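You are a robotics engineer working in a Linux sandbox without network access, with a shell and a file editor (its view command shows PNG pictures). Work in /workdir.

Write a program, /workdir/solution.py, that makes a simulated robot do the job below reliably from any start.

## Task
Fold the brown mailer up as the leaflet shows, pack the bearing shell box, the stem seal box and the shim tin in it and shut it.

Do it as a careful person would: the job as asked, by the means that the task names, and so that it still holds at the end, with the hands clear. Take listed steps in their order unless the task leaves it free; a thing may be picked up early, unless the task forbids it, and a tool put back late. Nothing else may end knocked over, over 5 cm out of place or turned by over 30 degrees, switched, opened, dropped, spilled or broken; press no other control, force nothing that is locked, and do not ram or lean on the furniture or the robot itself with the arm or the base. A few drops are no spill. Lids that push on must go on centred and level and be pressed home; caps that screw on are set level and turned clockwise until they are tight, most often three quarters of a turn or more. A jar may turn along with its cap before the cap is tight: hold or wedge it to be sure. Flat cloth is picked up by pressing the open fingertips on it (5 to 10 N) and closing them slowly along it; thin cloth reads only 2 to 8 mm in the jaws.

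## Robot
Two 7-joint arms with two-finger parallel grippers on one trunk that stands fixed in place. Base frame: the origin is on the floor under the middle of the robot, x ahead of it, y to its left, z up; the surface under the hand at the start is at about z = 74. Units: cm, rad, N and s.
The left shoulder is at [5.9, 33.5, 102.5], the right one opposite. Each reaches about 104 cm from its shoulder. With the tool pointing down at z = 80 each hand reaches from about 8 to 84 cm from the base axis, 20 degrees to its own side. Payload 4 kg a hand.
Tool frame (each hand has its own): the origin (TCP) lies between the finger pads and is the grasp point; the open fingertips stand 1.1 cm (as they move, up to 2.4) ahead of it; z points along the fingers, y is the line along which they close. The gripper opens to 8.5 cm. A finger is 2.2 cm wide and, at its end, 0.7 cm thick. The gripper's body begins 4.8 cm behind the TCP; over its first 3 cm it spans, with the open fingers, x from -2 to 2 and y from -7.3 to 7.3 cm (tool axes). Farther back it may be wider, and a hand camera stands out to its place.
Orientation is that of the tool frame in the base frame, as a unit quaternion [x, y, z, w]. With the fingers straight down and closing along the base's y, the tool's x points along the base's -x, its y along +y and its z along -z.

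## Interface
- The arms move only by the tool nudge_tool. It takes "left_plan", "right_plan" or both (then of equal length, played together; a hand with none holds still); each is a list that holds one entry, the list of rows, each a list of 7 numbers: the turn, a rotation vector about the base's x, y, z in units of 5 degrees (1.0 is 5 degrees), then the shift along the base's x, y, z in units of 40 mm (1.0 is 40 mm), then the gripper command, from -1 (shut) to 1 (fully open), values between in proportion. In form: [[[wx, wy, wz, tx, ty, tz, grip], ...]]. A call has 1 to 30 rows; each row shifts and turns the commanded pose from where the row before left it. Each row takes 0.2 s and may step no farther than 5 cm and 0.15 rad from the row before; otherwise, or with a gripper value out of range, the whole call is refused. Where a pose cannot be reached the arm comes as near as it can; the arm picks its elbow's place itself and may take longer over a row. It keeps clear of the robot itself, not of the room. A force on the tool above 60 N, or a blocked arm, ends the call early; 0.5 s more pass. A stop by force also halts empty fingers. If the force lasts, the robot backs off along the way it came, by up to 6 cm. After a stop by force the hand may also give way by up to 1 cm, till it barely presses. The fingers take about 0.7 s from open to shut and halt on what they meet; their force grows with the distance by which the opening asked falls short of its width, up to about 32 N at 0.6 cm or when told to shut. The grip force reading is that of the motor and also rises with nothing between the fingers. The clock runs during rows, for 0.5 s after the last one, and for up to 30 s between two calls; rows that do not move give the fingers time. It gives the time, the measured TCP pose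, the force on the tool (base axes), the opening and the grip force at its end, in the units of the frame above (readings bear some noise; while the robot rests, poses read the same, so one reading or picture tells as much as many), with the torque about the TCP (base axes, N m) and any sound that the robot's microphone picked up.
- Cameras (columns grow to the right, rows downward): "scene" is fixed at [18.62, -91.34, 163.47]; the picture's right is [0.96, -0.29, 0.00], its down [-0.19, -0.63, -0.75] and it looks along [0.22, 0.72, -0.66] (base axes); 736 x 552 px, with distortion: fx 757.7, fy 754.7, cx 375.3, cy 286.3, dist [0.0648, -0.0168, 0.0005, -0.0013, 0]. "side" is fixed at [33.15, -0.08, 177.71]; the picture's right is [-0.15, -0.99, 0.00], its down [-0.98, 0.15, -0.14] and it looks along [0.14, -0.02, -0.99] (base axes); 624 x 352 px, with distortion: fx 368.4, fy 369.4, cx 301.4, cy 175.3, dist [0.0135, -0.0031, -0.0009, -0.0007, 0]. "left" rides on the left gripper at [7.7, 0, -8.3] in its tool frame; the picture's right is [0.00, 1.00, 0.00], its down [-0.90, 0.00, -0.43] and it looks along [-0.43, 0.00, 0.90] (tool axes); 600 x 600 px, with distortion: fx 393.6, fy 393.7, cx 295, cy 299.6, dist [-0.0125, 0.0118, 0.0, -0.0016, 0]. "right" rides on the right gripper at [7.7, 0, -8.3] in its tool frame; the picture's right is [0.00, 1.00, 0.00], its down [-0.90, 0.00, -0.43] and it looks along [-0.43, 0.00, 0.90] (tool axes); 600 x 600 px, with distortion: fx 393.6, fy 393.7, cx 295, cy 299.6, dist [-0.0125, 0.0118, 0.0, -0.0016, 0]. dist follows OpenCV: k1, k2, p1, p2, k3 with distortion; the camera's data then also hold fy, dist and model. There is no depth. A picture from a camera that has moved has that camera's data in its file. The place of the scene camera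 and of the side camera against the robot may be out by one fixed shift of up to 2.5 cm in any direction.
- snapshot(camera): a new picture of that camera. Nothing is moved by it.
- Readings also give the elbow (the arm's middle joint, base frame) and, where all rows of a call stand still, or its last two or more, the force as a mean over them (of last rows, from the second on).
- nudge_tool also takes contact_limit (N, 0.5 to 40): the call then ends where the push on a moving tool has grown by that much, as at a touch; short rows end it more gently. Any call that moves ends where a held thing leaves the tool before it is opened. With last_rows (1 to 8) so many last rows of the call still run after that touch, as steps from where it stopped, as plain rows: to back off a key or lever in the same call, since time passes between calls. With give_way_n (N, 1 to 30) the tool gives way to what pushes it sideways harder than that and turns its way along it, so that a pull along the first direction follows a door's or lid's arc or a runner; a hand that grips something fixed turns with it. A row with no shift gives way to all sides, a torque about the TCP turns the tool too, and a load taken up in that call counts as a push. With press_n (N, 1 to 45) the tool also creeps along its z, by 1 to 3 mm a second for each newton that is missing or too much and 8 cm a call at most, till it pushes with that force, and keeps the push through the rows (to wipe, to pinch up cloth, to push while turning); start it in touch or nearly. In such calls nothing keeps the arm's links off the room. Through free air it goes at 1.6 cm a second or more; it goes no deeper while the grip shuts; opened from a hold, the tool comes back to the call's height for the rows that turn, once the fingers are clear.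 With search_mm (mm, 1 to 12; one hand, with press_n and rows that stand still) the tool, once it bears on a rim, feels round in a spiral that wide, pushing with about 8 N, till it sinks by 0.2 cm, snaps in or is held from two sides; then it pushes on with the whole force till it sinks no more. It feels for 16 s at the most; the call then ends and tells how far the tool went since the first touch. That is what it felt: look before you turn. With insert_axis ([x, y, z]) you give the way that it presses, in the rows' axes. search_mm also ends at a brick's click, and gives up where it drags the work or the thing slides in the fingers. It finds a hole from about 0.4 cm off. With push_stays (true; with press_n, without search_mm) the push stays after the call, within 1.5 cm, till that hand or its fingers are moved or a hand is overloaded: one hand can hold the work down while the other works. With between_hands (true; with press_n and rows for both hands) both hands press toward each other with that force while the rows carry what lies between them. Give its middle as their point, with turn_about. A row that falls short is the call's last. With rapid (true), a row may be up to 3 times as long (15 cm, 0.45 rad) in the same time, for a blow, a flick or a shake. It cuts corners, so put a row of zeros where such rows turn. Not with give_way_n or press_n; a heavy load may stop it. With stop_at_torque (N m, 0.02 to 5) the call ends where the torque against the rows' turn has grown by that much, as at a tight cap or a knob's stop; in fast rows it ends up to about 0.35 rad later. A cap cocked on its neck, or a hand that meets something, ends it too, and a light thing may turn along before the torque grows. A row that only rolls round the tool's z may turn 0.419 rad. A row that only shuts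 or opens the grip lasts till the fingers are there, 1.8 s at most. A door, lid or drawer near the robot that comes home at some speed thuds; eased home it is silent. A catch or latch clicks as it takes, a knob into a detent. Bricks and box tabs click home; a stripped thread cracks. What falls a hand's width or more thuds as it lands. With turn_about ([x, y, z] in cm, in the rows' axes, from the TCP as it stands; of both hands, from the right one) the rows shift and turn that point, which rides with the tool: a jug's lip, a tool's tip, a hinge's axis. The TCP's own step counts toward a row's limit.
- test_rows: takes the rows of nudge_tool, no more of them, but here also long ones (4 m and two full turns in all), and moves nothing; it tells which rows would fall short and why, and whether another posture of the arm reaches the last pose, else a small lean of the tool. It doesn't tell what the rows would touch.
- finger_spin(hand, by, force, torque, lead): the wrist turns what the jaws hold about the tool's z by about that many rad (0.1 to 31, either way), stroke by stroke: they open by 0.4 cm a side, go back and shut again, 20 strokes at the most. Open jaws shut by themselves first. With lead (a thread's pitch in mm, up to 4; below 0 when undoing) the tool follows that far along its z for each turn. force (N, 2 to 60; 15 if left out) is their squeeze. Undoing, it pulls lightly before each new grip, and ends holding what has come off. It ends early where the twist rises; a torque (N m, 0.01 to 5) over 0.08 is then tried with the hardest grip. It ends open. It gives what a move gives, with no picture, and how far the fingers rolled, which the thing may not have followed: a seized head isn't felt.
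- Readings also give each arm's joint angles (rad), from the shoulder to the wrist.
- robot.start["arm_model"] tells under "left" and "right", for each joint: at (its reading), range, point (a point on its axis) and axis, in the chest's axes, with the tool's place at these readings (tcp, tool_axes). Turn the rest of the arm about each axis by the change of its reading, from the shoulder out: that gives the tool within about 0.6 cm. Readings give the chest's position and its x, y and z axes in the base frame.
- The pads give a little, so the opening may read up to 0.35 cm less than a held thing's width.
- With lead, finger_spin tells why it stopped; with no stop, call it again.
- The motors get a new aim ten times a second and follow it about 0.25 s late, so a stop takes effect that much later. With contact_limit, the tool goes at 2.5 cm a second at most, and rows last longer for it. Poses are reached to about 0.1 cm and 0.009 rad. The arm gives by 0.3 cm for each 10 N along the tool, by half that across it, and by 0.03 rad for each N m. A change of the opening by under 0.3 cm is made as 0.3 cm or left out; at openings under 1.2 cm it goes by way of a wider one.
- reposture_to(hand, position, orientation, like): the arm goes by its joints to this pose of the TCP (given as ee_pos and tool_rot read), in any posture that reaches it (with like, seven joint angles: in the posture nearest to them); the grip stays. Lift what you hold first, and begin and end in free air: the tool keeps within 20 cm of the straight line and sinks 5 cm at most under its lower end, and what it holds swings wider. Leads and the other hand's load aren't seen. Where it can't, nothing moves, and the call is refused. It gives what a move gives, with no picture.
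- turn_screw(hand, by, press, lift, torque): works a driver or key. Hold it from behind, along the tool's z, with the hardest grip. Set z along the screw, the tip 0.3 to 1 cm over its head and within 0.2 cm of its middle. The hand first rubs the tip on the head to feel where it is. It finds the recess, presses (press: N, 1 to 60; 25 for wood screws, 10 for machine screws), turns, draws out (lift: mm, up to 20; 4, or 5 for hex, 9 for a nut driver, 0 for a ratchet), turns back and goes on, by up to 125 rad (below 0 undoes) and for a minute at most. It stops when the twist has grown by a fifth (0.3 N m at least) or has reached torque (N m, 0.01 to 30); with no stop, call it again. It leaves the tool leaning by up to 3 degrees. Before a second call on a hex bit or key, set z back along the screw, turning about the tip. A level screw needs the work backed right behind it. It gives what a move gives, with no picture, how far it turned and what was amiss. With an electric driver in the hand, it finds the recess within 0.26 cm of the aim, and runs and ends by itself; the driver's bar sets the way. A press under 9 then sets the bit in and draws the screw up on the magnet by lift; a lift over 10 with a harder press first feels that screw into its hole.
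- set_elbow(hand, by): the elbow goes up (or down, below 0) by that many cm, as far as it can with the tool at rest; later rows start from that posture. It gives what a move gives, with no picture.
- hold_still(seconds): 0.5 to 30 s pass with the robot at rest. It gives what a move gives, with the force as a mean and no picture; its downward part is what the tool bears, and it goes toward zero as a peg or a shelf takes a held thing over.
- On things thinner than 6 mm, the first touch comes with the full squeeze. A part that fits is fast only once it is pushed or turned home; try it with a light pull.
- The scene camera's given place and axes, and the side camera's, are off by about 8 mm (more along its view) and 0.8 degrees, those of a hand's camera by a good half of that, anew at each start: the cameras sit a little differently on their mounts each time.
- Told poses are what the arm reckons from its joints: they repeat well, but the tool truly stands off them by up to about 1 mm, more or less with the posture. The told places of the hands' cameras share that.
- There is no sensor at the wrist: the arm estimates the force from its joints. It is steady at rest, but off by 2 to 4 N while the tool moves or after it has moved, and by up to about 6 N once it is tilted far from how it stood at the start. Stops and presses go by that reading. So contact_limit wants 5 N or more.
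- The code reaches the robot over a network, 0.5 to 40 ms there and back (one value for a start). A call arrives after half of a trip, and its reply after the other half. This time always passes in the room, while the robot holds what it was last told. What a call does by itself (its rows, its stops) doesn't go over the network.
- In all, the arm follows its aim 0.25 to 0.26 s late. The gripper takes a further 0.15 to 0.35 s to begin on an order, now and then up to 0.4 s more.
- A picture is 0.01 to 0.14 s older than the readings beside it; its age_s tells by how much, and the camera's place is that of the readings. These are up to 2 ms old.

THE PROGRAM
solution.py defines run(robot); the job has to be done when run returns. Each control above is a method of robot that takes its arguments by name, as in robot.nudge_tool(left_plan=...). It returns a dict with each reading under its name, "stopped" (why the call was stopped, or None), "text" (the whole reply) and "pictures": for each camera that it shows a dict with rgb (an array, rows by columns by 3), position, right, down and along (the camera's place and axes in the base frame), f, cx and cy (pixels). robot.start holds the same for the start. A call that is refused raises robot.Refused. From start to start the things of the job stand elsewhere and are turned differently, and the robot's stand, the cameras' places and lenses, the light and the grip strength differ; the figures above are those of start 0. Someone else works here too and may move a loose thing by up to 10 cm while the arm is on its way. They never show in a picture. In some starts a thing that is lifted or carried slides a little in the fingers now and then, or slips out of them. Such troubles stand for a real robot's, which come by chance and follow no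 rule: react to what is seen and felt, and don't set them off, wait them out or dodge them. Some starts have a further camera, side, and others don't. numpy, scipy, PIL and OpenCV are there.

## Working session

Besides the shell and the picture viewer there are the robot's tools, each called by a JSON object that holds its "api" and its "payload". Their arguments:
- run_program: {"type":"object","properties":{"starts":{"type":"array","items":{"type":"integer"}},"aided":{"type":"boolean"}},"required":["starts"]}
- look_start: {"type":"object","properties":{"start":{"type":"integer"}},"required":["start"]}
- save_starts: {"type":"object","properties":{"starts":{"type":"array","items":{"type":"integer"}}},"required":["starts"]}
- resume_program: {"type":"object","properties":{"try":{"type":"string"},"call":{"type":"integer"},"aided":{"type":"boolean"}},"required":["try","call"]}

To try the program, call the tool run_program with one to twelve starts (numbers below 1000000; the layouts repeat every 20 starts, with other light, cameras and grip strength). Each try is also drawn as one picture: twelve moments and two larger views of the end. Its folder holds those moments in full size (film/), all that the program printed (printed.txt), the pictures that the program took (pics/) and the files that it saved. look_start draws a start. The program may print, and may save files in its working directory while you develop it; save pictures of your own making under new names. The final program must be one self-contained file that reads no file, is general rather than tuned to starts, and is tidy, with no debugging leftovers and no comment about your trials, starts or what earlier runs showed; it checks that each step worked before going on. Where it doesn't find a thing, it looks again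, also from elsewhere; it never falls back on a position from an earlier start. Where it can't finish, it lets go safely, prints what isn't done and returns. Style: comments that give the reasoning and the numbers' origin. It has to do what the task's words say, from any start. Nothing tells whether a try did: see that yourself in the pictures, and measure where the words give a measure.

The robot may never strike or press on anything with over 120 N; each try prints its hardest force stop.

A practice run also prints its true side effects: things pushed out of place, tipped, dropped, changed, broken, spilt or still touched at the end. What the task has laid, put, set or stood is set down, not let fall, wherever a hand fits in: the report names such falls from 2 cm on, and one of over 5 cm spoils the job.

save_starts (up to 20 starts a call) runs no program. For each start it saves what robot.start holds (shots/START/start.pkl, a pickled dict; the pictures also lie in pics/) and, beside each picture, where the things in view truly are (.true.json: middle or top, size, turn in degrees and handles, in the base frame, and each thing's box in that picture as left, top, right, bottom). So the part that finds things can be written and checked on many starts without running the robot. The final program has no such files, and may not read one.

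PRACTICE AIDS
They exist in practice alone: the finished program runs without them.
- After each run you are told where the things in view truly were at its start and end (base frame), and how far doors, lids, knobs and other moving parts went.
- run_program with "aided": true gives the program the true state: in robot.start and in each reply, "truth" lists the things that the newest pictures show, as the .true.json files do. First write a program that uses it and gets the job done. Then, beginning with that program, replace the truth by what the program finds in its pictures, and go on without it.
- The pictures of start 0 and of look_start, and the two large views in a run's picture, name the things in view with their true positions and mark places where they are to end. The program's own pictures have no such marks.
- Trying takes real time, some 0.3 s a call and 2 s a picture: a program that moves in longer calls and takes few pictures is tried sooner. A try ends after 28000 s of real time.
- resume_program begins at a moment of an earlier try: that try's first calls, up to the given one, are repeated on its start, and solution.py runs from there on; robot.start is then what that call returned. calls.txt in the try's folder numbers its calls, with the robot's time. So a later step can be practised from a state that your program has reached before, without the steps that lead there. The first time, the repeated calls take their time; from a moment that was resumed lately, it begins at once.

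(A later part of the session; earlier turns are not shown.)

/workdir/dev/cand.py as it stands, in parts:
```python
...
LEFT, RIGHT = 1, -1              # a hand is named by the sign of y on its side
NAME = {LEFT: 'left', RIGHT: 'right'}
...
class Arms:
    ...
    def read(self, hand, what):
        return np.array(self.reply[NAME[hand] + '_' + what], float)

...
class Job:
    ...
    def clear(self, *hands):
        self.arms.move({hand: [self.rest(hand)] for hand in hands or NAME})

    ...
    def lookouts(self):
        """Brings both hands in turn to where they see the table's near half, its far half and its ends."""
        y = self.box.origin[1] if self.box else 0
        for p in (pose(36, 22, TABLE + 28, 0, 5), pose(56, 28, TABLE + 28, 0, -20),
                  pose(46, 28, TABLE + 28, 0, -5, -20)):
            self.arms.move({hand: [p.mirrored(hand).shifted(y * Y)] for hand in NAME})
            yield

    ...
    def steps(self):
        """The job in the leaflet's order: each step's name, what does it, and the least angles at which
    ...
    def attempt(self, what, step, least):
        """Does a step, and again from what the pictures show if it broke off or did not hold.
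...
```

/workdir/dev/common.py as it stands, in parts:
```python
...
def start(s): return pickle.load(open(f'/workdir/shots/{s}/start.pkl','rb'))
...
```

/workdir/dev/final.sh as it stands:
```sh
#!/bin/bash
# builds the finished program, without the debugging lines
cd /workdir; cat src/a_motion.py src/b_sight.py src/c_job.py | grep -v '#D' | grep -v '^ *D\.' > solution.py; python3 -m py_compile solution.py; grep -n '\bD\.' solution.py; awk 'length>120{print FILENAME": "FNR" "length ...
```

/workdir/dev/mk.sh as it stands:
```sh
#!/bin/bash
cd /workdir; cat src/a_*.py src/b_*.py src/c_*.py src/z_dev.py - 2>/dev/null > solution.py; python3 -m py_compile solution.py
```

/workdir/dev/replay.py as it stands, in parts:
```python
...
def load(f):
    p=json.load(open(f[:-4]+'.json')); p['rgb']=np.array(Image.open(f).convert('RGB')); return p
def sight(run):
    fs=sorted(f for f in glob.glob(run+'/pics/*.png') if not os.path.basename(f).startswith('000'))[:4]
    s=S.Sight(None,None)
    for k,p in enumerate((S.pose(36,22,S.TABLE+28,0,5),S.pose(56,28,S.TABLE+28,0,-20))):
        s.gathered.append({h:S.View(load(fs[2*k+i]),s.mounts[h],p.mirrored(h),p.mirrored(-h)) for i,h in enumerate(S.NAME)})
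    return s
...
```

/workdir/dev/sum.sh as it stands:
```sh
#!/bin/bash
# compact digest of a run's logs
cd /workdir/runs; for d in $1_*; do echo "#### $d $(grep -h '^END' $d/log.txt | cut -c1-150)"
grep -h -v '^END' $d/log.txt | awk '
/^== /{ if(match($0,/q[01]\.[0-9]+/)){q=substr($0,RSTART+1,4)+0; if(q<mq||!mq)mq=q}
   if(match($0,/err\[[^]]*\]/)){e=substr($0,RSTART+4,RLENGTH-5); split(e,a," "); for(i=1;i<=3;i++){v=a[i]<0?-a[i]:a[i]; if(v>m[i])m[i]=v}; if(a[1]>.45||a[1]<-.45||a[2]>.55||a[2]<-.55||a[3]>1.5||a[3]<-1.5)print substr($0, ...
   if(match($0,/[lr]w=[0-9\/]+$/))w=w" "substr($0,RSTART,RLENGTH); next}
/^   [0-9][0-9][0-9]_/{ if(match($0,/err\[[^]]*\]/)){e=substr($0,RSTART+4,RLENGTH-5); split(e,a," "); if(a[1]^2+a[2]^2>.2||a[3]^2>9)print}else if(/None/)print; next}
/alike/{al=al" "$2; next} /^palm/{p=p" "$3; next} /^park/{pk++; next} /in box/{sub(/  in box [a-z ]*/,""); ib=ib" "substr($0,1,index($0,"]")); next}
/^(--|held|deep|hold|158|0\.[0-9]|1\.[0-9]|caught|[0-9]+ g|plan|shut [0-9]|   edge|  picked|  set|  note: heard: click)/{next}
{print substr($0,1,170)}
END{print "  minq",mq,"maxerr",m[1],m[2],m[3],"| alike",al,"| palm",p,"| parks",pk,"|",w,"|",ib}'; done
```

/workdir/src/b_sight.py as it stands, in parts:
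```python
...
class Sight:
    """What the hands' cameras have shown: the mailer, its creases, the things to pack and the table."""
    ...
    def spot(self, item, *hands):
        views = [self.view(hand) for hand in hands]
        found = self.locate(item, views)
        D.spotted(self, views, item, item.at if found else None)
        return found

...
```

{"api": "run_program", "payload": {"starts": [312,547,555,534,548,560], "aided": true}}

```text
start 312: the program ran to its end; ended at 721 s after 340 calls; force stops 0; side effects: none; picture: runs/099_start312/film.png
truly, at the start (base frame, cm): brown mailer middle [44.9, -22.4, 74.1], turned -97.0 degrees; bearing shell box middle [54.2, -45.9, 74.8], turned -30.0 degrees; brown mailer inside top [45.3, -22.4, 74.3], turned -97.0 degrees; stem seal box middle [58.2, 20.9, 74.8], turned 17.0 degrees; shim tin middle [63.5, -44.2, 74.8], turned 5.0 degrees; brown mailer right back ear middle [52.7, -36.2, 74.1], turned to 0.0 degrees (shut 90.0, open 0.0); brown mailer right inner wall middle [42.2, -43.5, 74.1], turned to 0.0 degrees (shut 90.0, open 0.0); brown mailer right wall top middle [42.7, -39.8, 74.1], turned to 0.0 degrees (shut 90.0, open 0.0); brown mailer right lid wing middle [62.4, -36.5, 74.1], turned to 0.0 degrees (shut 90.0, open 0.0); brown mailer right outer wall middle [43.2, -36.1, 74.1], turned to 0.0 degrees (shut 90.0, open 0.0); brown mailer left inner wall middle [47.6, -1.2, 74.1], turned to 0.0 degrees (shut 90.0, open 0.0); brown mailer left wall top middle [47.2, -4.9, 74.1], turned to 0.0 degrees (shut 90.0, open 0.0); brown mailer left outer wall middle [46.7, -8.7, 74.1], turned to 0.0 degrees (shut 90.0, open 0.0); brown mailer left back ear middle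 [55.9, -10.9, 74.1], turned to 0.0 degrees (shut 90.0, open 0.0); brown mailer right front ear middle [33.9, -33.8, 74.1], turned to -0.0 degrees (shut 90.0, open 0.0); brown mailer back wall middle [54.5, -23.6, 74.1], turned to -0.0 degrees (shut 90.0, open 0.0)
truly, at the end (base frame, cm): brown mailer middle [45.0, -8.3, 74.1], turned -91.0 degrees; bearing shell box middle [46.1, -14.4, 75.1], turned 2.0 degrees; brown mailer inside top [45.4, -8.3, 74.3], turned -91.0 degrees; stem seal box middle [47.4, -2.7, 75.1], turned -2.0 degrees; shim tin middle [42.9, -7.9, 75.1], turned 35.0 degrees; brown mailer left wall top middle [45.2, 1.8, 81.1], turned to 89.3 degrees (shut 90.0, open 0.0); brown mailer right wall top middle [44.7, -18.3, 81.1], turned to 89.4 degrees (shut 90.0, open 0.0); brown mailer left front ear middle [41.8, 1.8, 77.5], turned to 89.5 degrees (shut 90.0, open 0.0); brown mailer right front ear middle [41.3, -18.2, 77.5], turned to 89.5 degrees (shut 90.0, open 0.0); brown mailer left lid wing middle [45.2, 0.9, 78.4], turned to 91.5 degrees (shut 90.0, open 0.0); brown mailer right lid wing middle [44.7, -17.3, 78.4], turned to 93.6 degrees (shut 90.0, open 0.0); brown mailer left outer wall middle [45.2, 2.1, 77.6], turned to 89.6 degrees (shut 90.0, open 0.0); brown mailer right outer wall middle [44.7, -18.6, 77.6], turned to 89.6 degrees (shut 90.0, open 0.0); brown mailer left inner wall middle [45.2, 1.4, 77.7], turned to 90.1 degrees (shut 90.0, open 0.0); brown mailer right inner wall middle [44.7, -17.9, 77.7], turned to 90.0 degrees (shut 90.0, open 0.0); brown mailer right back ear middle [48.0, -18.3, 77.4], turned to 89.6 degrees (shut 90.0, open 0.0)
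truly, parts that move: brown mailer right back ear turns from 90 (shut) to 0 (open) degrees: 0 at the start, -36.7 to 150.1 on the way, 89.6 at the end; brown mailer right inner wall turns from 90 (shut) to 0 (open) degrees: 0 at the start, 0 to 109.9 on the way, 90 at the end; brown mailer right wall top turns from 90 (shut) to 0 (open) degrees: 0 at the start, 0 to 99.5 on the way, 89.4 at the end; brown mailer right lid wing turns from 90 (shut) to 0 (open) degrees: 0 at the start, 0 to 162.6 on the way, 93.6 at the end; brown mailer right outer wall turns from 90 (shut) to 0 (open) degrees: 0 at the start, 0 to 90.4 on the way, 89.6 at the end; brown mailer left inner wall turns from 90 (shut) to 0 (open) degrees: 0 at the start, 0 to 106.8 on the way, 90.1 at the end; brown mailer left wall top turns from 90 (shut) to 0 (open) degrees: 0 at the start, 0 to 98.2 on the way, 89.3 at the end; brown mailer left outer wall turns from 90 (shut) to 0 (open) degrees: 0 at the start, 0 to 90.4 on the way, 89.6 at the end
The mailer is folded, packed and shut.

start 547: the program ran to its end; ended at 818 s after 412 calls; force stops 0; side effects: none; picture: runs/099_start547/film.png
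truly, at the start (base frame, cm): brown mailer middle [46.7, 0.1, 74.1], turned -76.0 degrees; bearing shell box middle [42.5, -25.7, 74.8], turned -50.0 degrees; brown mailer inside top [47.1, 0.2, 74.3], turned -76.0 degrees; stem seal box middle [49.0, 31.6, 74.8], turned 85.0 degrees; shim tin middle [61.2, -24.1, 74.8], turned -19.0 degrees; brown mailer left back ear middle [52.8, 14.8, 74.1], turned to 0.0 degrees (shut 90.0, open 0.0); brown mailer left outer wall middle [43.3, 13.5, 74.1], turned to 0.0 degrees (shut 90.0, open 0.0); brown mailer right inner wall middle [51.8, -20.6, 74.1], turned to 0.0 degrees (shut 90.0, open 0.0); brown mailer left wall top middle [42.4, 17.2, 74.1], turned to 0.0 degrees (shut 90.0, open 0.0); brown mailer left lid wing middle [62.4, 16.1, 74.1], turned to 0.0 degrees (shut 90.0, open 0.0); brown mailer right wall top middle [50.9, -17.0, 74.1], turned to 0.0 degrees (shut 90.0, open 0.0); brown mailer left inner wall middle [41.5, 20.8, 74.1], turned to 0.0 degrees (shut 90.0, open 0.0); brown mailer right outer wall middle [50.0, -13.3, 74.1], turned to 0.0 degrees (shut 90.0, open 0.0); brown mailer back wall middle [56.0, 2.4, 74.1], turned to -0.0 degrees (shut 90.0, open 0.0); brown mailer right front ear middle [40.5, -14.6, 74.1], turned to -0.0 degrees (shut 90.0, open 0.0); brown mailer lid middle [65.2, 4.7, 74.1], turned to -0.0 degrees (shut 90.0, open 0.0)
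truly, at the end (base frame, cm): brown mailer middle [45.0, 0.3, 74.1], turned -89.0 degrees; bearing shell box middle [46.3, -5.5, 75.1], turned 4.0 degrees; brown mailer inside top [45.4, 0.3, 74.3], turned -89.0 degrees; stem seal box middle [47.4, 6.2, 75.1], turned 1.0 degrees; shim tin middle [42.9, 0.8, 75.1], turned -8.0 degrees; brown mailer left wall top middle [44.8, 10.3, 81.0], turned to 91.0 degrees (shut 90.0, open 0.0); brown mailer right wall top middle [45.2, -9.7, 81.1], turned to 88.2 degrees (shut 90.0, open 0.0); brown mailer right front ear middle [41.8, -9.7, 77.5], turned to 89.5 degrees (shut 90.0, open 0.0); brown mailer left front ear middle [41.4, 10.3, 77.5], turned to 89.5 degrees (shut 90.0, open 0.0); brown mailer left lid wing middle [44.8, 9.5, 78.5], turned to 90.6 degrees (shut 90.0, open 0.0); brown mailer right lid wing middle [45.2, -8.8, 78.5], turned to 90.9 degrees (shut 90.0, open 0.0); brown mailer left outer wall middle [44.8, 10.7, 77.6], turned to 89.6 degrees (shut 90.0, open 0.0); brown mailer right outer wall middle [45.2, -10.0, 77.6], turned to 89.6 degrees (shut 90.0, open 0.0); brown mailer right inner wall middle [45.2, -9.3, 77.7], turned to 91.2 degrees (shut 90.0, open 0.0); brown mailer left inner wall middle [44.8, 10.0, 77.6], turned to 88.4 degrees (shut 90.0, open 0.0); brown mailer left back ear middle [48.2, 10.4, 77.4], turned to 89.6 degrees (shut 90.0, open 0.0)
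truly, parts that move: brown mailer left back ear turns from 90 (shut) to 0 (open) degrees: 0 at the start, -35.2 to 148.3 on the way, 89.6 at the end; brown mailer left outer wall turns from 90 (shut) to 0 (open) degrees: 0 at the start, 0 to 90.4 on the way, 89.6 at the end; brown mailer right inner wall turns from 90 (shut) to 0 (open) degrees: 0 at the start, 0 to 108.4 on the way, 91.2 at the end; brown mailer left wall top turns from 90 (shut) to 0 (open) degrees: 0 at the start, 0 to 99 on the way, 91 at the end; brown mailer left lid wing turns from 90 (shut) to 0 (open) degrees: 0 at the start, -9.5 to 156.3 on the way, 90.6 at the end; brown mailer right wall top turns from 90 (shut) to 0 (open) degrees: 0 at the start, 0 to 98.9 on the way, 88.2 at the end; brown mailer left inner wall turns from 90 (shut) to 0 (open) degrees: 0 at the start, 0 to 109.8 on the way, 88.4 at the end; brown mailer right outer wall turns from 90 (shut) to 0 (open) degrees: 0 at the start, 0 to 90.4 on the way, 89.6 at the end
The mailer is folded, packed and shut.

start 555: the program ran to its end; ended at 727 s after 348 calls; force stops 0; side effects: none; picture: runs/099_start555/film.png
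truly, at the start (base frame, cm): brown mailer middle [54.3, -0.3, 74.1], turned -117.0 degrees; bearing shell box middle [70.2, -27.5, 74.8], turned -124.0 degrees; brown mailer inside top [54.6, -0.4, 74.3], turned -117.0 degrees; stem seal box middle [72.4, 27.7, 74.8], turned -139.0 degrees; shim tin middle [69.1, -37.9, 74.8], turned 11.0 degrees; brown mailer left front ear middle [51.5, 15.4, 74.1], turned to -0.0 degrees (shut 90.0, open 0.0); brown mailer left outer wall middle [60.4, 12.1, 74.1], turned to 0.0 degrees (shut 90.0, open 0.0); brown mailer left wall top middle [62.1, 15.5, 74.1], turned to 0.0 degrees (shut 90.0, open 0.0); brown mailer left inner wall middle [63.8, 18.8, 74.1], turned to 0.0 degrees (shut 90.0, open 0.0); brown mailer front wall middle [45.7, 4.0, 74.1], turned to 0.0 degrees (shut 90.0, open 0.0); brown mailer left back ear middle [68.4, 6.9, 74.1], turned to 0.0 degrees (shut 90.0, open 0.0); brown mailer right inner wall middle [44.7, -19.3, 74.1], turned to 0.0 degrees (shut 90.0, open 0.0); brown mailer right wall top middle [46.4, -16.0, 74.1], turned to 0.0 degrees (shut 90.0, open 0.0); brown mailer back wall middle [62.9, -4.5, 74.1], turned to -0.0 degrees (shut 90.0, open 0.0); brown mailer right outer wall middle [48.1, -12.6, 74.1], turned to 0.0 degrees (shut 90.0, open 0.0); brown mailer right back ear middle [57.0, -15.9, 74.1], turned to 0.0 degrees (shut 90.0, open 0.0)
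truly, at the end (base frame, cm): brown mailer middle [48.6, -0.3, 74.1], turned -89.0 degrees; bearing shell box middle [49.9, -5.8, 75.1], turned 1.0 degrees; brown mailer inside top [49.0, -0.3, 74.3], turned -89.0 degrees; stem seal box middle [50.7, 5.2, 75.1], turned -179.0 degrees; shim tin middle [46.5, 0.0, 75.1], turned 36.0 degrees; brown mailer left wall top middle [48.4, 9.7, 81.1], turned to 85.1 degrees (shut 90.0, open 0.0); brown mailer right wall top middle [48.8, -10.3, 81.0], turned to 91.6 degrees (shut 90.0, open 0.0); brown mailer left front ear middle [44.9, 9.6, 77.5], turned to 89.5 degrees (shut 90.0, open 0.0); brown mailer right front ear middle [45.4, -10.4, 77.5], turned to 89.5 degrees (shut 90.0, open 0.0); brown mailer left lid wing middle [48.4, 8.8, 78.4], turned to 92.2 degrees (shut 90.0, open 0.0); brown mailer right lid wing middle [48.8, -9.4, 78.4], turned to 91.2 degrees (shut 90.0, open 0.0); brown mailer left outer wall middle [48.4, 10.1, 77.6], turned to 89.6 degrees (shut 90.0, open 0.0); brown mailer right outer wall middle [48.8, -10.6, 77.6], turned to 89.6 degrees (shut 90.0, open 0.0); brown mailer left inner wall middle [48.4, 9.3, 77.7], turned to 94.3 degrees (shut 90.0, open 0.0); brown mailer right inner wall middle [48.8, -9.9, 77.6], turned to 87.8 degrees (shut 90.0, open 0.0); brown mailer left back ear middle [51.7, 9.8, 77.4], turned to 89.6 degrees (shut 90.0, open 0.0)
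truly, parts that move: brown mailer left front ear turns from 90 (shut) to 0 (open) degrees: -0 at the start, -11.7 to 154 on the way, 89.5 at the end; brown mailer left outer wall turns from 90 (shut) to 0 (open) degrees: 0 at the start, 0 to 90.4 on the way, 89.6 at the end; brown mailer left wall top turns from 90 (shut) to 0 (open) degrees: 0 at the start, 0 to 91.3 on the way, 85.1 at the end; brown mailer left inner wall turns from 90 (shut) to 0 (open) degrees: 0 at the start, 0 to 109.9 on the way, 94.3 at the end; brown mailer front wall turns from 90 (shut) to 0 (open) degrees: 0 at the start, 0 to 140.6 on the way, 89.3 at the end; brown mailer left back ear turns from 90 (shut) to 0 (open) degrees: 0 at the start, -15.8 to 144.6 on the way, 89.6 at the end; brown mailer right inner wall turns from 90 (shut) to 0 (open) degrees: 0 at the start, 0 to 108.4 on the way, 87.8 at the end; brown mailer right wall top turns from 90 (shut) to 0 (open) degrees: 0 at the start, 0 to 99.8 on the way, 91.6 at the end
The mailer is folded, packed and shut.

start 534: the program ran to its end; ended at 695 s after 335 calls; force stops 0; side effects: none; picture: runs/099_start534/film.png
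truly, at the start (base frame, cm): brown mailer middle [46.4, -3.1, 74.1], turned -99.0 degrees; bearing shell box middle [69.5, -24.4, 74.8], turned 64.0 degrees; brown mailer inside top [46.8, -3.2, 74.3], turned -99.0 degrees; stem seal box middle [70.6, 28.3, 74.8], turned -132.0 degrees; shim tin middle [73.0, -34.0, 74.8], turned -93.0 degrees; brown mailer left inner wall middle [49.7, 18.0, 74.1], turned to 0.0 degrees (shut 90.0, open 0.0); brown mailer left wall top middle [49.1, 14.3, 74.1], turned to 0.0 degrees (shut 90.0, open 0.0); brown mailer left outer wall middle [48.5, 10.5, 74.1], turned to 0.0 degrees (shut 90.0, open 0.0); brown mailer left back ear middle [57.7, 8.0, 74.1], turned to 0.0 degrees (shut 90.0, open 0.0); brown mailer left front ear middle [39.0, 11.0, 74.1], turned to -0.0 degrees (shut 90.0, open 0.0); brown mailer right inner wall middle [43.1, -24.2, 74.1], turned to 0.0 degrees (shut 90.0, open 0.0); brown mailer right wall top middle [43.7, -20.5, 74.1], turned to 0.0 degrees (shut 90.0, open 0.0); brown mailer right outer wall middle [44.2, -16.7, 74.1], turned to 0.0 degrees (shut 90.0, open 0.0); brown mailer right back ear middle [53.8, -17.2, 74.1], turned to 0.0 degrees (shut 90.0, open 0.0); brown mailer left lid wing middle [67.1, 5.6, 74.1], turned to 0.0 degrees (shut 90.0, open 0.0); brown mailer right front ear middle [35.1, -14.2, 74.1], turned to -0.0 degrees (shut 90.0, open 0.0)
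truly, at the end (base frame, cm): brown mailer middle [44.8, -3.2, 74.1], turned -90.0 degrees; bearing shell box middle [46.2, -9.2, 75.1], turned -176.0 degrees; brown mailer inside top [45.2, -3.2, 74.3], turned -90.0 degrees; stem seal box middle [47.1, 2.6, 75.1], turned -180.0 degrees; shim tin middle [42.6, -2.8, 75.1], turned -72.0 degrees; brown mailer right wall top middle [44.9, -13.2, 81.0], turned to 90.5 degrees (shut 90.0, open 0.0); brown mailer left wall top middle [44.7, 6.8, 81.1], turned to 89.9 degrees (shut 90.0, open 0.0); brown mailer right front ear middle [41.5, -13.2, 77.5], turned to 89.5 degrees (shut 90.0, open 0.0); brown mailer left front ear middle [41.3, 6.8, 77.5], turned to 89.5 degrees (shut 90.0, open 0.0); brown mailer right lid wing middle [44.9, -12.3, 78.3], turned to 91.6 degrees (shut 90.0, open 0.0); brown mailer right outer wall middle [44.9, -13.5, 77.6], turned to 89.6 degrees (shut 90.0, open 0.0); brown mailer left lid wing middle [44.8, 5.9, 78.3], turned to 91.7 degrees (shut 90.0, open 0.0); brown mailer right inner wall middle [44.9, -12.8, 77.6], turned to 88.9 degrees (shut 90.0, open 0.0); brown mailer left outer wall middle [44.7, 7.2, 77.6], turned to 89.6 degrees (shut 90.0, open 0.0); brown mailer left inner wall middle [44.7, 6.5, 77.7], turned to 89.5 degrees (shut 90.0, open 0.0); brown mailer right back ear middle [48.2, -13.2, 77.4], turned to 89.6 degrees (shut 90.0, open 0.0)
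truly, parts that move: brown mailer left inner wall turns from 90 (shut) to 0 (open) degrees: 0 at the start, 0 to 106.8 on the way, 89.5 at the end; brown mailer left wall top turns from 90 (shut) to 0 (open) degrees: 0 at the start, 0 to 95.5 on the way, 89.9 at the end; brown mailer left outer wall turns from 90 (shut) to 0 (open) degrees: 0 at the start, 0 to 90.4 on the way, 89.6 at the end; brown mailer left back ear turns from 90 (shut) to 0 (open) degrees: 0 at the start, -19.3 to 145.8 on the way, 89.6 at the end; brown mailer left front ear turns from 90 (shut) to 0 (open) degrees: -0 at the start, -14.3 to 148.2 on the way, 89.5 at the end; brown mailer right inner wall turns from 90 (shut) to 0 (open) degrees: 0 at the start, 0 to 109 on the way, 88.9 at the end; brown mailer right wall top turns from 90 (shut) to 0 (open) degrees: 0 at the start, 0 to 99.8 on the way, 90.5 at the end; brown mailer right outer wall turns from 90 (shut) to 0 (open) degrees: 0 at the start, 0 to 90.4 on the way, 89.6 at the end
The mailer is folded, packed and shut.

start 548: the program ran to its end; ended at 716 s after 342 calls; force stops 0; side effects: none; picture: runs/099_start548/film.png
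truly, at the start (base frame, cm): brown mailer middle [49.3, 3.4, 74.1], turned -88.0 degrees; bearing shell box middle [43.7, -29.4, 74.8], turned -174.0 degrees; brown mailer inside top [49.7, 3.4, 74.3], turned -88.0 degrees; stem seal box middle [58.2, 35.8, 74.8], turned 175.0 degrees; shim tin middle [72.9, -16.8, 74.8], turned -79.0 degrees; brown mailer left inner wall middle [48.6, 24.7, 74.1], turned to 0.0 degrees (shut 90.0, open 0.0); brown mailer left wall top middle [48.7, 20.9, 74.1], turned to 0.0 degrees (shut 90.0, open 0.0); brown mailer left back ear middle [58.3, 16.4, 74.1], turned to 0.0 degrees (shut 90.0, open 0.0); brown mailer left outer wall middle [48.8, 17.2, 74.1], turned to -0.0 degrees (shut 90.0, open 0.0); brown mailer left lid wing middle [68.0, 15.8, 74.1], turned to 0.0 degrees (shut 90.0, open 0.0); brown mailer left front ear middle [39.4, 15.8, 74.1], turned to -0.0 degrees (shut 90.0, open 0.0); brown mailer right inner wall middle [50.0, -17.9, 74.2], turned to 0.0 degrees (shut 90.0, open 0.0); brown mailer right wall top middle [49.8, -14.2, 74.2], turned to 0.0 degrees (shut 90.0, open 0.0); brown mailer right outer wall middle [49.7, -10.4, 74.1], turned to -0.0 degrees (shut 90.0, open 0.0); brown mailer back wall middle [58.9, 3.7, 74.1], turned to 0.0 degrees (shut 90.0, open 0.0); brown mailer right front ear middle [40.2, -9.7, 74.2], turned to -0.0 degrees (shut 90.0, open 0.0)
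truly, at the end (base frame, cm): brown mailer middle [45.1, 1.9, 74.1], turned -90.0 degrees; bearing shell box middle [46.4, -3.9, 75.1], turned -178.0 degrees; brown mailer inside top [45.5, 1.9, 74.3], turned -90.0 degrees; stem seal box middle [47.2, 7.7, 75.1], turned 0.0 degrees; shim tin middle [43.1, 2.4, 75.1], turned -73.0 degrees; brown mailer left wall top middle [45.2, 11.9, 81.1], turned to 87.6 degrees (shut 90.0, open 0.0); brown mailer right wall top middle [45.1, -8.2, 81.1], turned to 90.1 degrees (shut 90.0, open 0.0); brown mailer left front ear middle [41.7, 11.9, 77.5], turned to 89.5 degrees (shut 90.0, open 0.0); brown mailer right front ear middle [41.6, -8.1, 77.5], turned to 89.5 degrees (shut 90.0, open 0.0); brown mailer left lid wing middle [45.2, 11.0, 78.4], turned to 91.8 degrees (shut 90.0, open 0.0); brown mailer right lid wing middle [45.1, -7.2, 78.4], turned to 92.4 degrees (shut 90.0, open 0.0); brown mailer left outer wall middle [45.2, 12.2, 77.6], turned to 89.6 degrees (shut 90.0, open 0.0); brown mailer right outer wall middle [45.1, -8.5, 77.6], turned to 89.6 degrees (shut 90.0, open 0.0); brown mailer left inner wall middle [45.2, 11.5, 77.7], turned to 91.8 degrees (shut 90.0, open 0.0); brown mailer right inner wall middle [45.1, -7.8, 77.7], turned to 89.3 degrees (shut 90.0, open 0.0); brown mailer left back ear middle [48.5, 11.8, 77.4], turned to 89.6 degrees (shut 90.0, open 0.0)
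truly, parts that move: brown mailer left inner wall turns from 90 (shut) to 0 (open) degrees: 0 at the start, 0 to 108.8 on the way, 91.8 at the end; brown mailer left wall top turns from 90 (shut) to 0 (open) degrees: 0 at the start, 0 to 93 on the way, 87.6 at the end; brown mailer left back ear turns from 90 (shut) to 0 (open) degrees: 0 at the start, -17.5 to 144.2 on the way, 89.6 at the end; brown mailer left outer wall turns from 90 (shut) to 0 (open) degrees: -0 at the start, -0 to 90.4 on the way, 89.6 at the end; brown mailer left lid wing turns from 90 (shut) to 0 (open) degrees: 0 at the start, -10.1 to 157.6 on the way, 91.8 at the end; brown mailer left front ear turns from 90 (shut) to 0 (open) degrees: -0 at the start, -11.4 to 149.9 on the way, 89.5 at the end; brown mailer right inner wall turns from 90 (shut) to 0 (open) degrees: 0 at the start, 0 to 103.8 on the way, 89.3 at the end; brown mailer right wall top turns from 90 (shut) to 0 (open) degrees: 0 at the start, 0 to 98.3 on the way, 90.1 at the end
The mailer is folded, packed and shut.

start 560: the program ran to its end; ended at 720 s after 338 calls; force stops 0; side effects: none; picture: runs/099_start560/film.png
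truly, at the start (base frame, cm): brown mailer middle [40.8, 1.9, 74.1], turned -105.0 degrees; bearing shell box middle [54.2, -35.5, 74.8], turned 176.0 degrees; brown mailer inside top [41.2, 1.8, 74.3], turned -105.0 degrees; stem seal box middle [51.6, 41.5, 74.8], turned 164.0 degrees; shim tin middle [65.1, -21.5, 74.8], turned -136.0 degrees; brown mailer left back ear middle [53.2, 11.9, 74.1], turned to 0.0 degrees (shut 90.0, open 0.0); brown mailer left wall top middle [45.2, 18.9, 74.1], turned to 0.0 degrees (shut 90.0, open 0.0); brown mailer left inner wall middle [46.1, 22.5, 74.1], turned to 0.0 degrees (shut 90.0, open 0.0); brown mailer left outer wall middle [44.3, 15.3, 74.1], turned to 0.0 degrees (shut 90.0, open 0.0); brown mailer left lid wing middle [62.2, 8.5, 74.1], turned to 0.0 degrees (shut 90.0, open 0.0); brown mailer right back ear middle [46.7, -12.8, 74.1], turned to 0.0 degrees (shut 90.0, open 0.0); brown mailer right lid wing middle [56.3, -14.3, 74.1], turned to 0.0 degrees (shut 90.0, open 0.0); brown mailer right inner wall middle [35.4, -18.7, 74.1], turned to 0.0 degrees (shut 90.0, open 0.0); brown mailer left front ear middle [34.8, 16.6, 74.1], turned to -0.0 degrees (shut 90.0, open 0.0); brown mailer right wall top middle [36.4, -15.1, 74.1], turned to 0.0 degrees (shut 90.0, open 0.0); brown mailer back wall middle [50.1, -0.5, 74.1], turned to -0.0 degrees (shut 90.0, open 0.0)
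truly, at the end (base frame, cm): brown mailer middle [44.8, 1.8, 74.1], turned -91.0 degrees; bearing shell box middle [46.0, -4.1, 75.1], turned -180.0 degrees; brown mailer inside top [45.2, 1.8, 74.3], turned -91.0 degrees; stem seal box middle [47.1, 7.5, 75.1], turned -1.0 degrees; shim tin middle [42.6, 1.9, 75.1], turned -127.0 degrees; brown mailer right wall top middle [44.7, -8.2, 81.1], turned to 89.3 degrees (shut 90.0, open 0.0); brown mailer left wall top middle [44.9, 11.8, 81.1], turned to 90.1 degrees (shut 90.0, open 0.0); brown mailer right front ear middle [41.3, -8.2, 77.5], turned to 89.5 degrees (shut 90.0, open 0.0); brown mailer left front ear middle [41.5, 11.8, 77.5], turned to 89.5 degrees (shut 90.0, open 0.0); brown mailer right lid wing middle [44.7, -7.3, 78.4], turned to 92.0 degrees (shut 90.0, open 0.0); brown mailer left lid wing middle [44.9, 11.0, 78.4], turned to 90.3 degrees (shut 90.0, open 0.0); brown mailer right outer wall middle [44.7, -8.6, 77.6], turned to 89.6 degrees (shut 90.0, open 0.0); brown mailer left outer wall middle [44.9, 12.1, 77.6], turned to 89.6 degrees (shut 90.0, open 0.0); brown mailer right inner wall middle [44.7, -7.9, 77.7], turned to 90.1 degrees (shut 90.0, open 0.0); brown mailer left inner wall middle [44.9, 11.4, 77.7], turned to 89.3 degrees (shut 90.0, open 0.0); brown mailer right back ear middle [48.0, -8.3, 77.4], turned to 89.6 degrees (shut 90.0, open 0.0)
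truly, parts that move: brown mailer left back ear turns from 90 (shut) to 0 (open) degrees: 0 at the start, -35.5 to 147 on the way, 89.6 at the end; brown mailer left wall top turns from 90 (shut) to 0 (open) degrees: 0 at the start, 0 to 96 on the way, 90.1 at the end; brown mailer left inner wall turns from 90 (shut) to 0 (open) degrees: 0 at the start, 0 to 109.4 on the way, 89.3 at the end; brown mailer left outer wall turns from 90 (shut) to 0 (open) degrees: 0 at the start, 0 to 90.4 on the way, 89.6 at the end; brown mailer left lid wing turns from 90 (shut) to 0 (open) degrees: 0 at the start, -10.6 to 155.6 on the way, 90.3 at the end; brown mailer right back ear turns from 90 (shut) to 0 (open) degrees: 0 at the start, -18.3 to 144.1 on the way, 89.6 at the end; brown mailer right lid wing turns from 90 (shut) to 0 (open) degrees: 0 at the start, 0 to 158.7 on the way, 92 at the end; brown mailer right inner wall turns from 90 (shut) to 0 (open) degrees: 0 at the start, 0 to 103 on the way, 90.1 at the end
The mailer is folded, packed and shut.
```

```bash
cd /workdir; dev/sum.sh 099 | grep -v '^hook' | cut -c1-230
```

```text
#### 099_start312 
The mailer is folded, packed and shut.
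  minq 0.73 maxerr 0.1 0.1 0.4 | alike  0.98 0.96 0.92 | palm  0.0 0.8 | parks  |  lw=92/92 rw=96/95 |  [ 1.23 -5.84] [2.26 5.48] [-2.    0.22]
#### 099_start534 
The mailer is folded, packed and shut.
  minq 0.79 maxerr 0.2 0.3 0.2 | alike  0.96 0.91 0.88 | palm  -0.2 1.2 | parks 1 |  lw=93/92 rw=93/92 |  [ 1.41 -5.83] [2.29 5.81] [-1.95  0.38]
#### 099_start547 
While packing the stem seal box: the left hand lost what it held.
The mailer is folded, packed and shut.
  minq 0.78 maxerr 0.1 0.2 0.5 | alike  0.98 0.99 0.95 | palm  0.8 0.2 | parks 2 |  lw=92/91 rw=93/91 |  [ 1.27 -5.66] [2.52 5.72] [-2.04  0.38]
#### 099_start548 
The mailer is folded, packed and shut.
  minq 0.77 maxerr 0.2 0.4 0.5 | alike  0.96 0.98 0.93 | palm  1.2 -0.2 | parks  |  lw=94/92 rw=95/92 |  [ 1.34 -5.58] [2.   5.54] [-1.93  0.43]
#### 099_start555 
The mailer is folded, packed and shut.
  minq 0.78 maxerr 0.1 0.1 0.6 | alike  0.97 0.93 0.88 | palm  0.2 0.8 | parks 1 |  lw=94/92 rw=92/91 |  [ 1.27 -5.6 ] [2.29 5.44] [-1.67  0.34]
#### 099_start560 
The mailer is folded, packed and shut.
  minq 0.86 maxerr 0.1 0.2 0.6 | alike  0.96 0.98 0.95 | palm  1.2 -0.2 | parks 1 |  lw=94/90 rw=94/92 |  [ 1.37 -5.99] [2.17 5.6 ] [-1.93 -0.13]
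```

```bash
cd /workdir; grep -n -B14 -A8 'lost what' runs/099_start547/log.txt | cut -c1-200; grep -H 'lost what\|has slid' runs/*/log.txt runs/*/printed.txt | sed 's/runs.//' | sort -u | cut -c1-150; grep -c 'picked' runs/09[0-9]*/log.txt | tr '\n' ' '
```

```text
68--- packing the bearing shell box c244 #13
69-   047_spot_r red [ 44.1 -32.9 160.6] err[ 0.1  0.  -0.4] z-0.1 t0
70-   048_spot_r red [ 44.1 -32.9 161.2] err[0.1 0.  0.2] z-0.1 t0
71-  picked bearing shell box 4.59
72-== 050_pack_l c255 t521 [44.1  0.3  0.7] err[ 0.   0.1 -0.1] q1.00 
73-  alike 0.98
74-  set [ 0.   0.  -0.1] 4.59
75-   052_spot_r red [45.4 -5.5  0.6] err[ 0.1  0.  -0.4] z0.2 t0
76-== 053_pack_l c266 t538 [44.1  0.1  0.7] err[0.  0.  0.4] q1.00 
77-  in box bearing shell box [ 1.27 -5.66] -0.07122624325743843
78--- packing the stem seal box c266 #14
79-   055_spot_l blue [48.9 31.6 85.6] err[-0.1 -0.   0.6] z-0.1 t0
80-   056_spot_l blue [48.9 31.6 85.6] err[-0.1  0.   0.6] z-0.1 t0
81-  picked stem seal box 5.02
82:While packing the stem seal box: the left hand lost what it held.
83-== 058_x_l c281 t562 [44.1  0.1  0.6] err[0.  0.  0.3] q0.98 
84-   060_find_l blue [41.8 21.1  1.2] err[-0.   0.2  0.2] z-0.1 t0
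85-== 062_take_front_l c292 t577 [44.9 -4.7  0.3] err[-0.1  0.1  0.3] q1.00 
86-   063_find_l blue [41.8 21.1  1.2] err[0.  0.2 0.2] z-0.1 t0
87-   065_spot_l blue [41.8 21.   0.6] err[-0.   0.1 -0.4] z-0.1 t0
88-   066_spot_l blue [41.7 20.9  0.7] err[-0.1  0.  -0.3] z-0.1 t0
89-  picked stem seal box 5.02
90-== 068_pack_r c309 t597 [44.9 -4.8  0.1] err[-0.1  0.   0.1] q1.00 
071_start61/log.txt:making room: the left hand lost what it held
071_start70/log.txt:packing the stem seal box: the left hand lost what it held
082_start147/log.txt:While getting the shim tin out of the way: the right hand lost what it held.
082_start147/log.txt:While packing the stem seal box: it has slid in the fingers.
088_start163/log.txt:While packing the bearing shell box: the right hand lost what it held.
088_start166/log.txt:While packing the stem seal box: it has slid in the fingers.
088_start167/log.txt:While packing the bearing shell box: the right hand lost what it held.
089_start180/log.txt:While packing the shim tin: the right hand lost what it held.
089_start180/log.txt:While packing the stem seal box: the left hand lost what it held.
089_start182/log.txt:While packing the bearing shell box: the right hand lost what it held.
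089_start182/log.txt:While packing the shim tin: the right hand lost what it held.
089_start182/log.txt:While packing the stem seal box: the left hand lost what it held.
089_start185/log.txt:While packing the bearing shell box: the right hand lost what it held.
089_start185/log.txt:While packing the stem seal box: the left hand lost what it held.
089_start188/log.txt:While packing the stem seal box: the left hand lost what it held.
089_start189/log.txt:While packing the bearing shell box: the right hand lost what it held.
089_start189/log.txt:While packing the shim tin: the right hand lost what it held.
089_start189/log.txt:While packing the stem seal box: the left hand lost what it held.
089_start193/log.txt:While packing the shim tin: the right hand lost what it held.
090_start180/log.txt:While packing the bearing shell box: the right hand lost what it held.
090_start180/log.txt:While packing the shim tin: the right hand lost what it held.
090_start180/log.txt:While packing the stem seal box: the left hand lost what it held.
090_start182/log.txt:While packing the bearing shell box: the right hand lost what it held.
090_start182/log.txt:While packing the shim tin: the right hand lost what it held.
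090_start182/log.txt:While packing the stem seal box: the left hand lost what it held.
090_start184/log.txt:While packing the shim tin: the right hand lost what it held.
090_start184/log.txt:While packing the stem seal box: the left hand lost what it held.
090_start187/log.txt:While packing the shim tin: the right hand lost what it held.
090_start187/log.txt:While packing the stem seal box: the left hand lost what it held.
090_start191/log.txt:While packing the bearing shell box: the right hand lost what it held.
090_start191/log.txt:While packing the stem seal box: the left hand lost what it held.
090_start193/log.txt:While packing the bearing shell box: the right hand lost what it held.
090_start193/log.txt:While packing the shim tin: the right hand lost what it held.
091_start218/log.txt:While packing the bearing shell box: the right hand lost what it held.
092_start303/printed.txt:While packing the shim tin: it has slid in the fingers.
093_start314/printed.txt:While packing the stem seal box: the left hand lost what it held.
093_start315/printed.txt:While packing the stem seal box: the left hand lost what it held.
099_start547/log.txt:While packing the stem seal box: the left hand lost what it held.
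runs/090_start180/log.txt:6 runs/090_start182/log.txt:5 runs/090_start184/log.txt:6 runs/090_start187/log.txt:5 runs/090_start191/log.txt:5 runs/090_start193/log.txt:5 runs/091_start200/log.txt:4 runs/091_start201/log.txt:5 runs/091_start204/log.txt:5 runs/091_start210/log.txt:6 runs/091_start212/log.txt:4 runs/091_start218/log.txt:7 runs/099_start312/log.txt:3 runs/099_start534/log.txt:4 runs/099_start547/log.txt:6 runs/099_start548/log.txt:3 runs/099_start555/log.txt:4 runs/099_start560/log.txt:4 
```

```bash
cd /workdir; python3 - <<'E'
import glob,pickle,json,numpy as np,collections
np.set_printoptions(precision=3,suppress=True,linewidth=200)
A=collections.defaultdict(list); C=collections.Counter()
for d in sorted(glob.glob('shots/*')):
    s=pickle.load(open(d+'/start.pkl','rb'))
    for k in ('chest position','left_ee_pos','right_ee_pos'): A[k].append(s[k])
    A['chest x'].append(s['chest axes'][0]); A['chest z'].append(s['chest axes'][2])
    C[tuple(sorted(s['pictures']))]+=1
    for c in ('left','right'):
        p=s['pictures'][c]; C[c,p['rgb'].shape,p.get('model'),len(p['dist'])]+=1; A['intr'].append([p['f'],p['fy'],p['cx'],p['cy'],*p['dist']])
    T={x['name']:x for f in glob.glob(d+'/pics/*.true.json') for x in json.load(open(f))['things']}
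    for n in ('brown mailer','bearing shell box','stem seal box','shim tin'):
        if n in T: A[n].append([*T[n]['size'],*T[n]['foot_top_z']])
for k,v in A.items(): v=np.array(v,float); print(k,v.min(0),v.max(0))
print(C)
E
```

```text
chest position [ -0.04  -0.03 102.45] [  0.03   0.03 102.51]
left_ee_pos [37.43 -5.01 97.23] [ 56.17  27.86 108.22]
right_ee_pos [ 35.3  -56.29  97.29] [ 57.22 -15.51 108.21]
chest x [ 1. -0.  0.] [1. 0. 0.]
chest z [0. 0. 1.] [0. 0. 1.]
intr [393.6   393.7   295.    299.6    -0.013   0.012   0.     -0.002   0.   ] [393.6   393.7   295.    299.6    -0.013   0.012   0.     -0.002   0.   ]
brown mailer [20.6 12.3  0.3 74.  74.3] [20.6 12.3  0.3 74.  74.3]
bearing shell box [ 8.5  4.6  1.7 74.  75.7] [ 8.5  4.6  1.7 74.  75.7]
stem seal box [ 7.   5.   1.7 74.  75.7] [ 7.   5.   1.7 74.  75.7]
shim tin [ 5.3  5.3  1.6 74.  75.6] [ 5.3  5.3  1.6 74.  75.6]
Counter({('left', 'right', 'scene', 'side'): 120, ('left', (600, 600, 3), 'radial', 5): 120, ('right', (600, 600, 3), 'radial', 5): 120})
```

```bash
cd /workdir; python3 - <<'E'
import pickle,numpy as np
P=pickle.load(open('dev/wpix.pkl','rb')); e=[]
for k,p in P.items():
    b=p[p[:,1]>.7*np.percentile(p[:,1],90)]; t=np.log(b[:,0]/b[:,2]); m=abs(t-np.percentile(t,15))<.06; e.append((m.mean(),(t<np.percentile(t,15)-.06).mean()))
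print(np.percentile(e,[0,5,50,100],axis=0))
E
cp -r src dev/src_v12; dev/final.sh; md5sum solution.py; python3 -m pyflakes solution.py 2>/dev/null; grep -n 'def find_blank' -A20 solution.py; grep -n 'def lookouts' -A32 solution.py; head -20 dev/dry3.py
```

```text
[[0.42107051 0.        ]
 [0.44730298 0.        ]
 [0.63660895 0.00231882]
 [0.92865497 0.02320065]]
1605 solution.py
7b0863831e297b072bb90985476e08d9  solution.py
665:    def find_blank(self):
666-        """Takes each camera's white from the table and finds the flat blank roughly; tells whether it has.
667-        Whatever a camera's cast, the table is the bluest of the large, bright things that it shows above
668-        the fingers: by log(red / blue), floor and leaflet are 0.12 warmer. It is a third of them at least."""
669-        for hand in NAME:
670-            pixels = np.vstack([pair[hand].rgb[:340:4, ::4].reshape(-1, 3) for pair in self.gathered])
671-            pixels = pixels[pixels[:, 1] > .7 * np.percentile(pixels[:, 1], 90)]
672-            tan = np.log(pixels[:, 0] / pixels[:, 2])
673-            self.whites[hand] = np.median(pixels[abs(tan - np.percentile(tan, 15)) < .06], 0)
674-        fit = Fit(self.blank, self.surveyed())
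675-        state = fit.anywhere(np.zeros(3 + len(self.angles)))
676-        # Nearly all the card in view is the blank; the rest is the leaflet's drawings.
677-        found = fit.overlap(state) > .5 * sum(np.maximum(view.votes, 0).sum() for view in fit.views)
678-        if found:
679-            self.adopt(state)
680-        return found
681-
682-    def calibrate(self):
683-        """Fits the flat blank and both cameras' mounts to all the views gathered; tells whether they agree."""
684-        fit, state = Fit(self.blank, self.surveyed()), self.state()
685-        state, share = fit.refine(state, state, np.r_[10, 10, 20, [.3] * len(self.angles)], list(self.mounts.values()))
897:    def lookouts(self):
898-        """Brings both hands in turn to where they see the table's near half, its far half and its ends."""
899-        y = self.box.origin[1] if self.box else 0
900-        for p in (pose(36, 22, TABLE + 28, 0, 5), pose(56, 28, TABLE + 28, 0, -20),
901-                  pose(46, 28, TABLE + 28, 0, -5, -20)):
902-            self.arms.move({hand: [p.mirrored(hand).shifted(y * Y)] for hand in NAME})
903-            yield
904-
905-    def survey(self):
906-        """Finds the blank, the table's edge and the things. Seeing the blank also with the cameras turned
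907-        by a quarter tells their mounts' errors apart from its own place."""
908-        arms, sight = self.arms, self.sight
909-        sight.gathered = []
910-        for hand in NAME:
911-            arms.unwind(hand, pose(46, 24 * hand, TABLE + 28))
912-        for _ in self.lookouts():
913-            sight.gather()
914-            if len(sight.gathered) > 1 and sight.find_blank():
915-                break
916-        else:
917-            raise Failed('the blank is nowhere to be seen')
918-        middle = Frame(*self.box.origin[:2], 0)
919-        arms.move({hand: [middle(pose(0, 17, 22, 90), hand)] for hand in NAME})
920-        sight.gather()
921-        self.clear()
922-        sight.gather()
923-        if not sight.calibrate() or not all(item.at for item in self.items):
924-            raise Failed('not all of them were seen')
925-        self.plan()
926-
927-    def find(self, item):
928-        """Looks for a thing that is not where it was, with both hands and from several places."""
929-        self.clear()
# kinematic dry run: ideal world, reports reach problems
import sys; sys.path.insert(0,'/workdir/dev')
import common, kin
src=''.join(open('/workdir/src/'+f).read() for f in ('a_motion.py','b_sight.py','c_job.py','z_dev.py')).replace('print(','(lambda *a,**k:0)(')
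exec(src)
class Null:
    chunk=30
    def __getattr__(s,n): return lambda *a,**k: True
D=Null()
def who():
    f=sys._getframe(); n=[]
    while f: n.append(f.f_code.co_name); f=f.f_back
    return '/'.join(x for x in n[::-1] if x in vars(Job) and x not in('do',))
def where():
    f=sys._getframe()
    while f.f_code.co_name not in vars(Job): f=f.f_back
    return who()+': '+src.split(chr(10))[f.f_lineno-1].strip()[:90]
class Fake:
    def __init__(s,st):
        s.start=st; s.r=dict(st); s.r['text']=''; s.r['stopped']=None; s.bad={}; s.arm={h:kin.Arm(h) for h in('left','right')}; s.t=0
```

```bash
cd /workdir; dev/mk.sh <<'E'
def test(j):
    real=j.sight.find_blank; n=[0]
    def flaky():
        n[0]+=1
        return real() if n[0]>3 else False
    j.sight.find_blank=flaky
    print(j.attempt(*next(j.steps())), len(j.sight.gathered))
    for _ in j.lookouts(): print([j.sight.spot(i,*NAME) for i in j.items[:1]], j.arms.read(LEFT,'elbow'), j.arms.read(RIGHT,'elbow'))
    j.clear(); print('END')
E
```

```text
(no output)
```

{"api": "run_program", "payload": {"starts": [512], "aided": true}}

```text
start 512: the program ran to its end; ended at 0 s after 0 calls; force stops 0; side effects: none; picture: runs/100_start512/film.png
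truly, at the start (base frame, cm): brown mailer middle [44.9, -22.4, 74.1], turned -97.0 degrees; bearing shell box middle [54.2, -45.9, 74.8], turned -30.0 degrees; brown mailer inside top [45.3, -22.4, 74.3], turned -97.0 degrees; stem seal box middle [58.2, 20.9, 74.8], turned 17.0 degrees; shim tin middle [63.5, -44.1, 74.8], turned 5.0 degrees; brown mailer left back ear middle [56.0, -10.9, 74.1], turned to 0.0 degrees (shut 90.0, open 0.0); brown mailer left wall top middle [47.2, -4.9, 74.1], turned to 0.0 degrees (shut 90.0, open 0.0); brown mailer right inner wall middle [42.3, -43.5, 74.1], turned to 0.0 degrees (shut 90.0, open 0.0); brown mailer left inner wall middle [47.6, -1.2, 74.1], turned to 0.0 degrees (shut 90.0, open 0.0); brown mailer left outer wall middle [46.7, -8.7, 74.1], turned to 0.0 degrees (shut 90.0, open 0.0); brown mailer right wall top middle [42.7, -39.8, 74.1], turned to 0.0 degrees (shut 90.0, open 0.0); brown mailer right outer wall middle [43.2, -36.0, 74.1], turned to 0.0 degrees (shut 90.0, open 0.0); brown mailer left lid wing middle [65.4, -13.1, 74.1], turned to 0.0 degrees (shut 90.0, open 0.0); brown mailer right back ear middle [52.7, -36.2, 74.1], turned to 0.0 degrees (shut 90.0, open 0.0); brown mailer left front ear middle [37.2, -8.5, 74.1], turned to -0.0 degrees (shut 90.0, open 0.0); brown mailer right front ear middle [33.9, -33.8, 74.1], turned to -0.0 degrees (shut 90.0, open 0.0)
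truly, at the end (base frame, cm): brown mailer middle [44.9, -22.4, 74.1], turned -97.0 degrees; bearing shell box middle [54.2, -45.9, 74.8], turned -30.0 degrees; brown mailer inside top [45.3, -22.4, 74.3], turned -97.0 degrees; stem seal box middle [58.2, 20.9, 74.8], turned 17.0 degrees; shim tin middle [63.5, -44.1, 74.8], turned 5.0 degrees; brown mailer left back ear middle [56.0, -10.9, 74.1], turned to 0.0 degrees (shut 90.0, open 0.0); brown mailer left wall top middle [47.2, -4.9, 74.1], turned to 0.0 degrees (shut 90.0, open 0.0); brown mailer right inner wall middle [42.3, -43.5, 74.1], turned to 0.0 degrees (shut 90.0, open 0.0); brown mailer left inner wall middle [47.6, -1.2, 74.1], turned to 0.0 degrees (shut 90.0, open 0.0); brown mailer left outer wall middle [46.7, -8.7, 74.1], turned to 0.0 degrees (shut 90.0, open 0.0); brown mailer right wall top middle [42.7, -39.8, 74.1], turned to 0.0 degrees (shut 90.0, open 0.0); brown mailer right outer wall middle [43.2, -36.0, 74.1], turned to 0.0 degrees (shut 90.0, open 0.0); brown mailer left lid wing middle [65.4, -13.1, 74.1], turned to 0.0 degrees (shut 90.0, open 0.0); brown mailer right back ear middle [52.7, -36.2, 74.1], turned to 0.0 degrees (shut 90.0, open 0.0); brown mailer left front ear middle [37.2, -8.5, 74.1], turned to -0.0 degrees (shut 90.0, open 0.0); brown mailer right front ear middle [33.9, -33.8, 74.1], turned to -0.0 degrees (shut 90.0, open 0.0)
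truly, parts that move: brown mailer left back ear turns from 90 (shut) to 0 (open) degrees: 0 at the start, 0 to 0 on the way, 0 at the end; brown mailer left wall top turns from 90 (shut) to 0 (open) degrees: 0 at the start, 0 to 0 on the way, 0 at the end; brown mailer right inner wall turns from 90 (shut) to 0 (open) degrees: 0 at the start, 0 to 0 on the way, 0 at the end; brown mailer left inner wall turns from 90 (shut) to 0 (open) degrees: 0 at the start, 0 to 0 on the way, 0 at the end; brown mailer left outer wall turns from 90 (shut) to 0 (open) degrees: 0 at the start, 0 to 0 on the way, 0 at the end; brown mailer right wall top turns from 90 (shut) to 0 (open) degrees: 0 at the start, 0 to 0 on the way, 0 at the end; brown mailer right outer wall turns from 90 (shut) to 0 (open) degrees: 0 at the start, 0 to 0 on the way, 0 at the end; brown mailer left lid wing turns from 90 (shut) to 0 (open) degrees: 0 at the start, 0 to 0 on the way, 0 at the end
```

```bash
cd /workdir; d=$(ls -d runs/*_start512 | tail -1); cut -c1-200 $d/log.txt; dev/final.sh; md5sum solution.py
```

```text
-- finding the blank and the three things c0 #0
File "solution.py", line 1606, in attempt
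    D.mark(what)
    ~~~~~~^^^^^^
  File "solution.py", line 1694, in mark
    print('--',t,'c%d'%s.calls,'#%d'%([x[0] for x in s.job.steps()]+[t]).index(t)); s.states[s.calls]=dump(s.job); pickle.dump(s.states,open('states.pkl','wb'))
                                                                                                                   ~~~~~~~~~~~^^^^^^^^^^^^^^^^^^^^^^^^^^^^^^^^^^
AttributeError: Can't get local object 'test.<locals>.flaky'

1605 solution.py
7b0863831e297b072bb90985476e08d9  solution.py
```

```bash
cd /workdir; dev/mk.sh <<'E'
def test(j):
    real=Sight.find_blank; n=[0]
    def flaky(s):
        n[0]+=1
        return real(s) if n[0]>3 else False
    Sight.find_blank=flaky
    print(j.attempt(*next(j.steps())), len(j.sight.gathered))
    for _ in j.lookouts(): print([j.sight.spot(i,*NAME) for i in j.items[:1]], j.arms.read(LEFT,'elbow'), j.arms.read(RIGHT,'elbow'))
    j.clear(); print('END')
E
```

```text
(no output)
```

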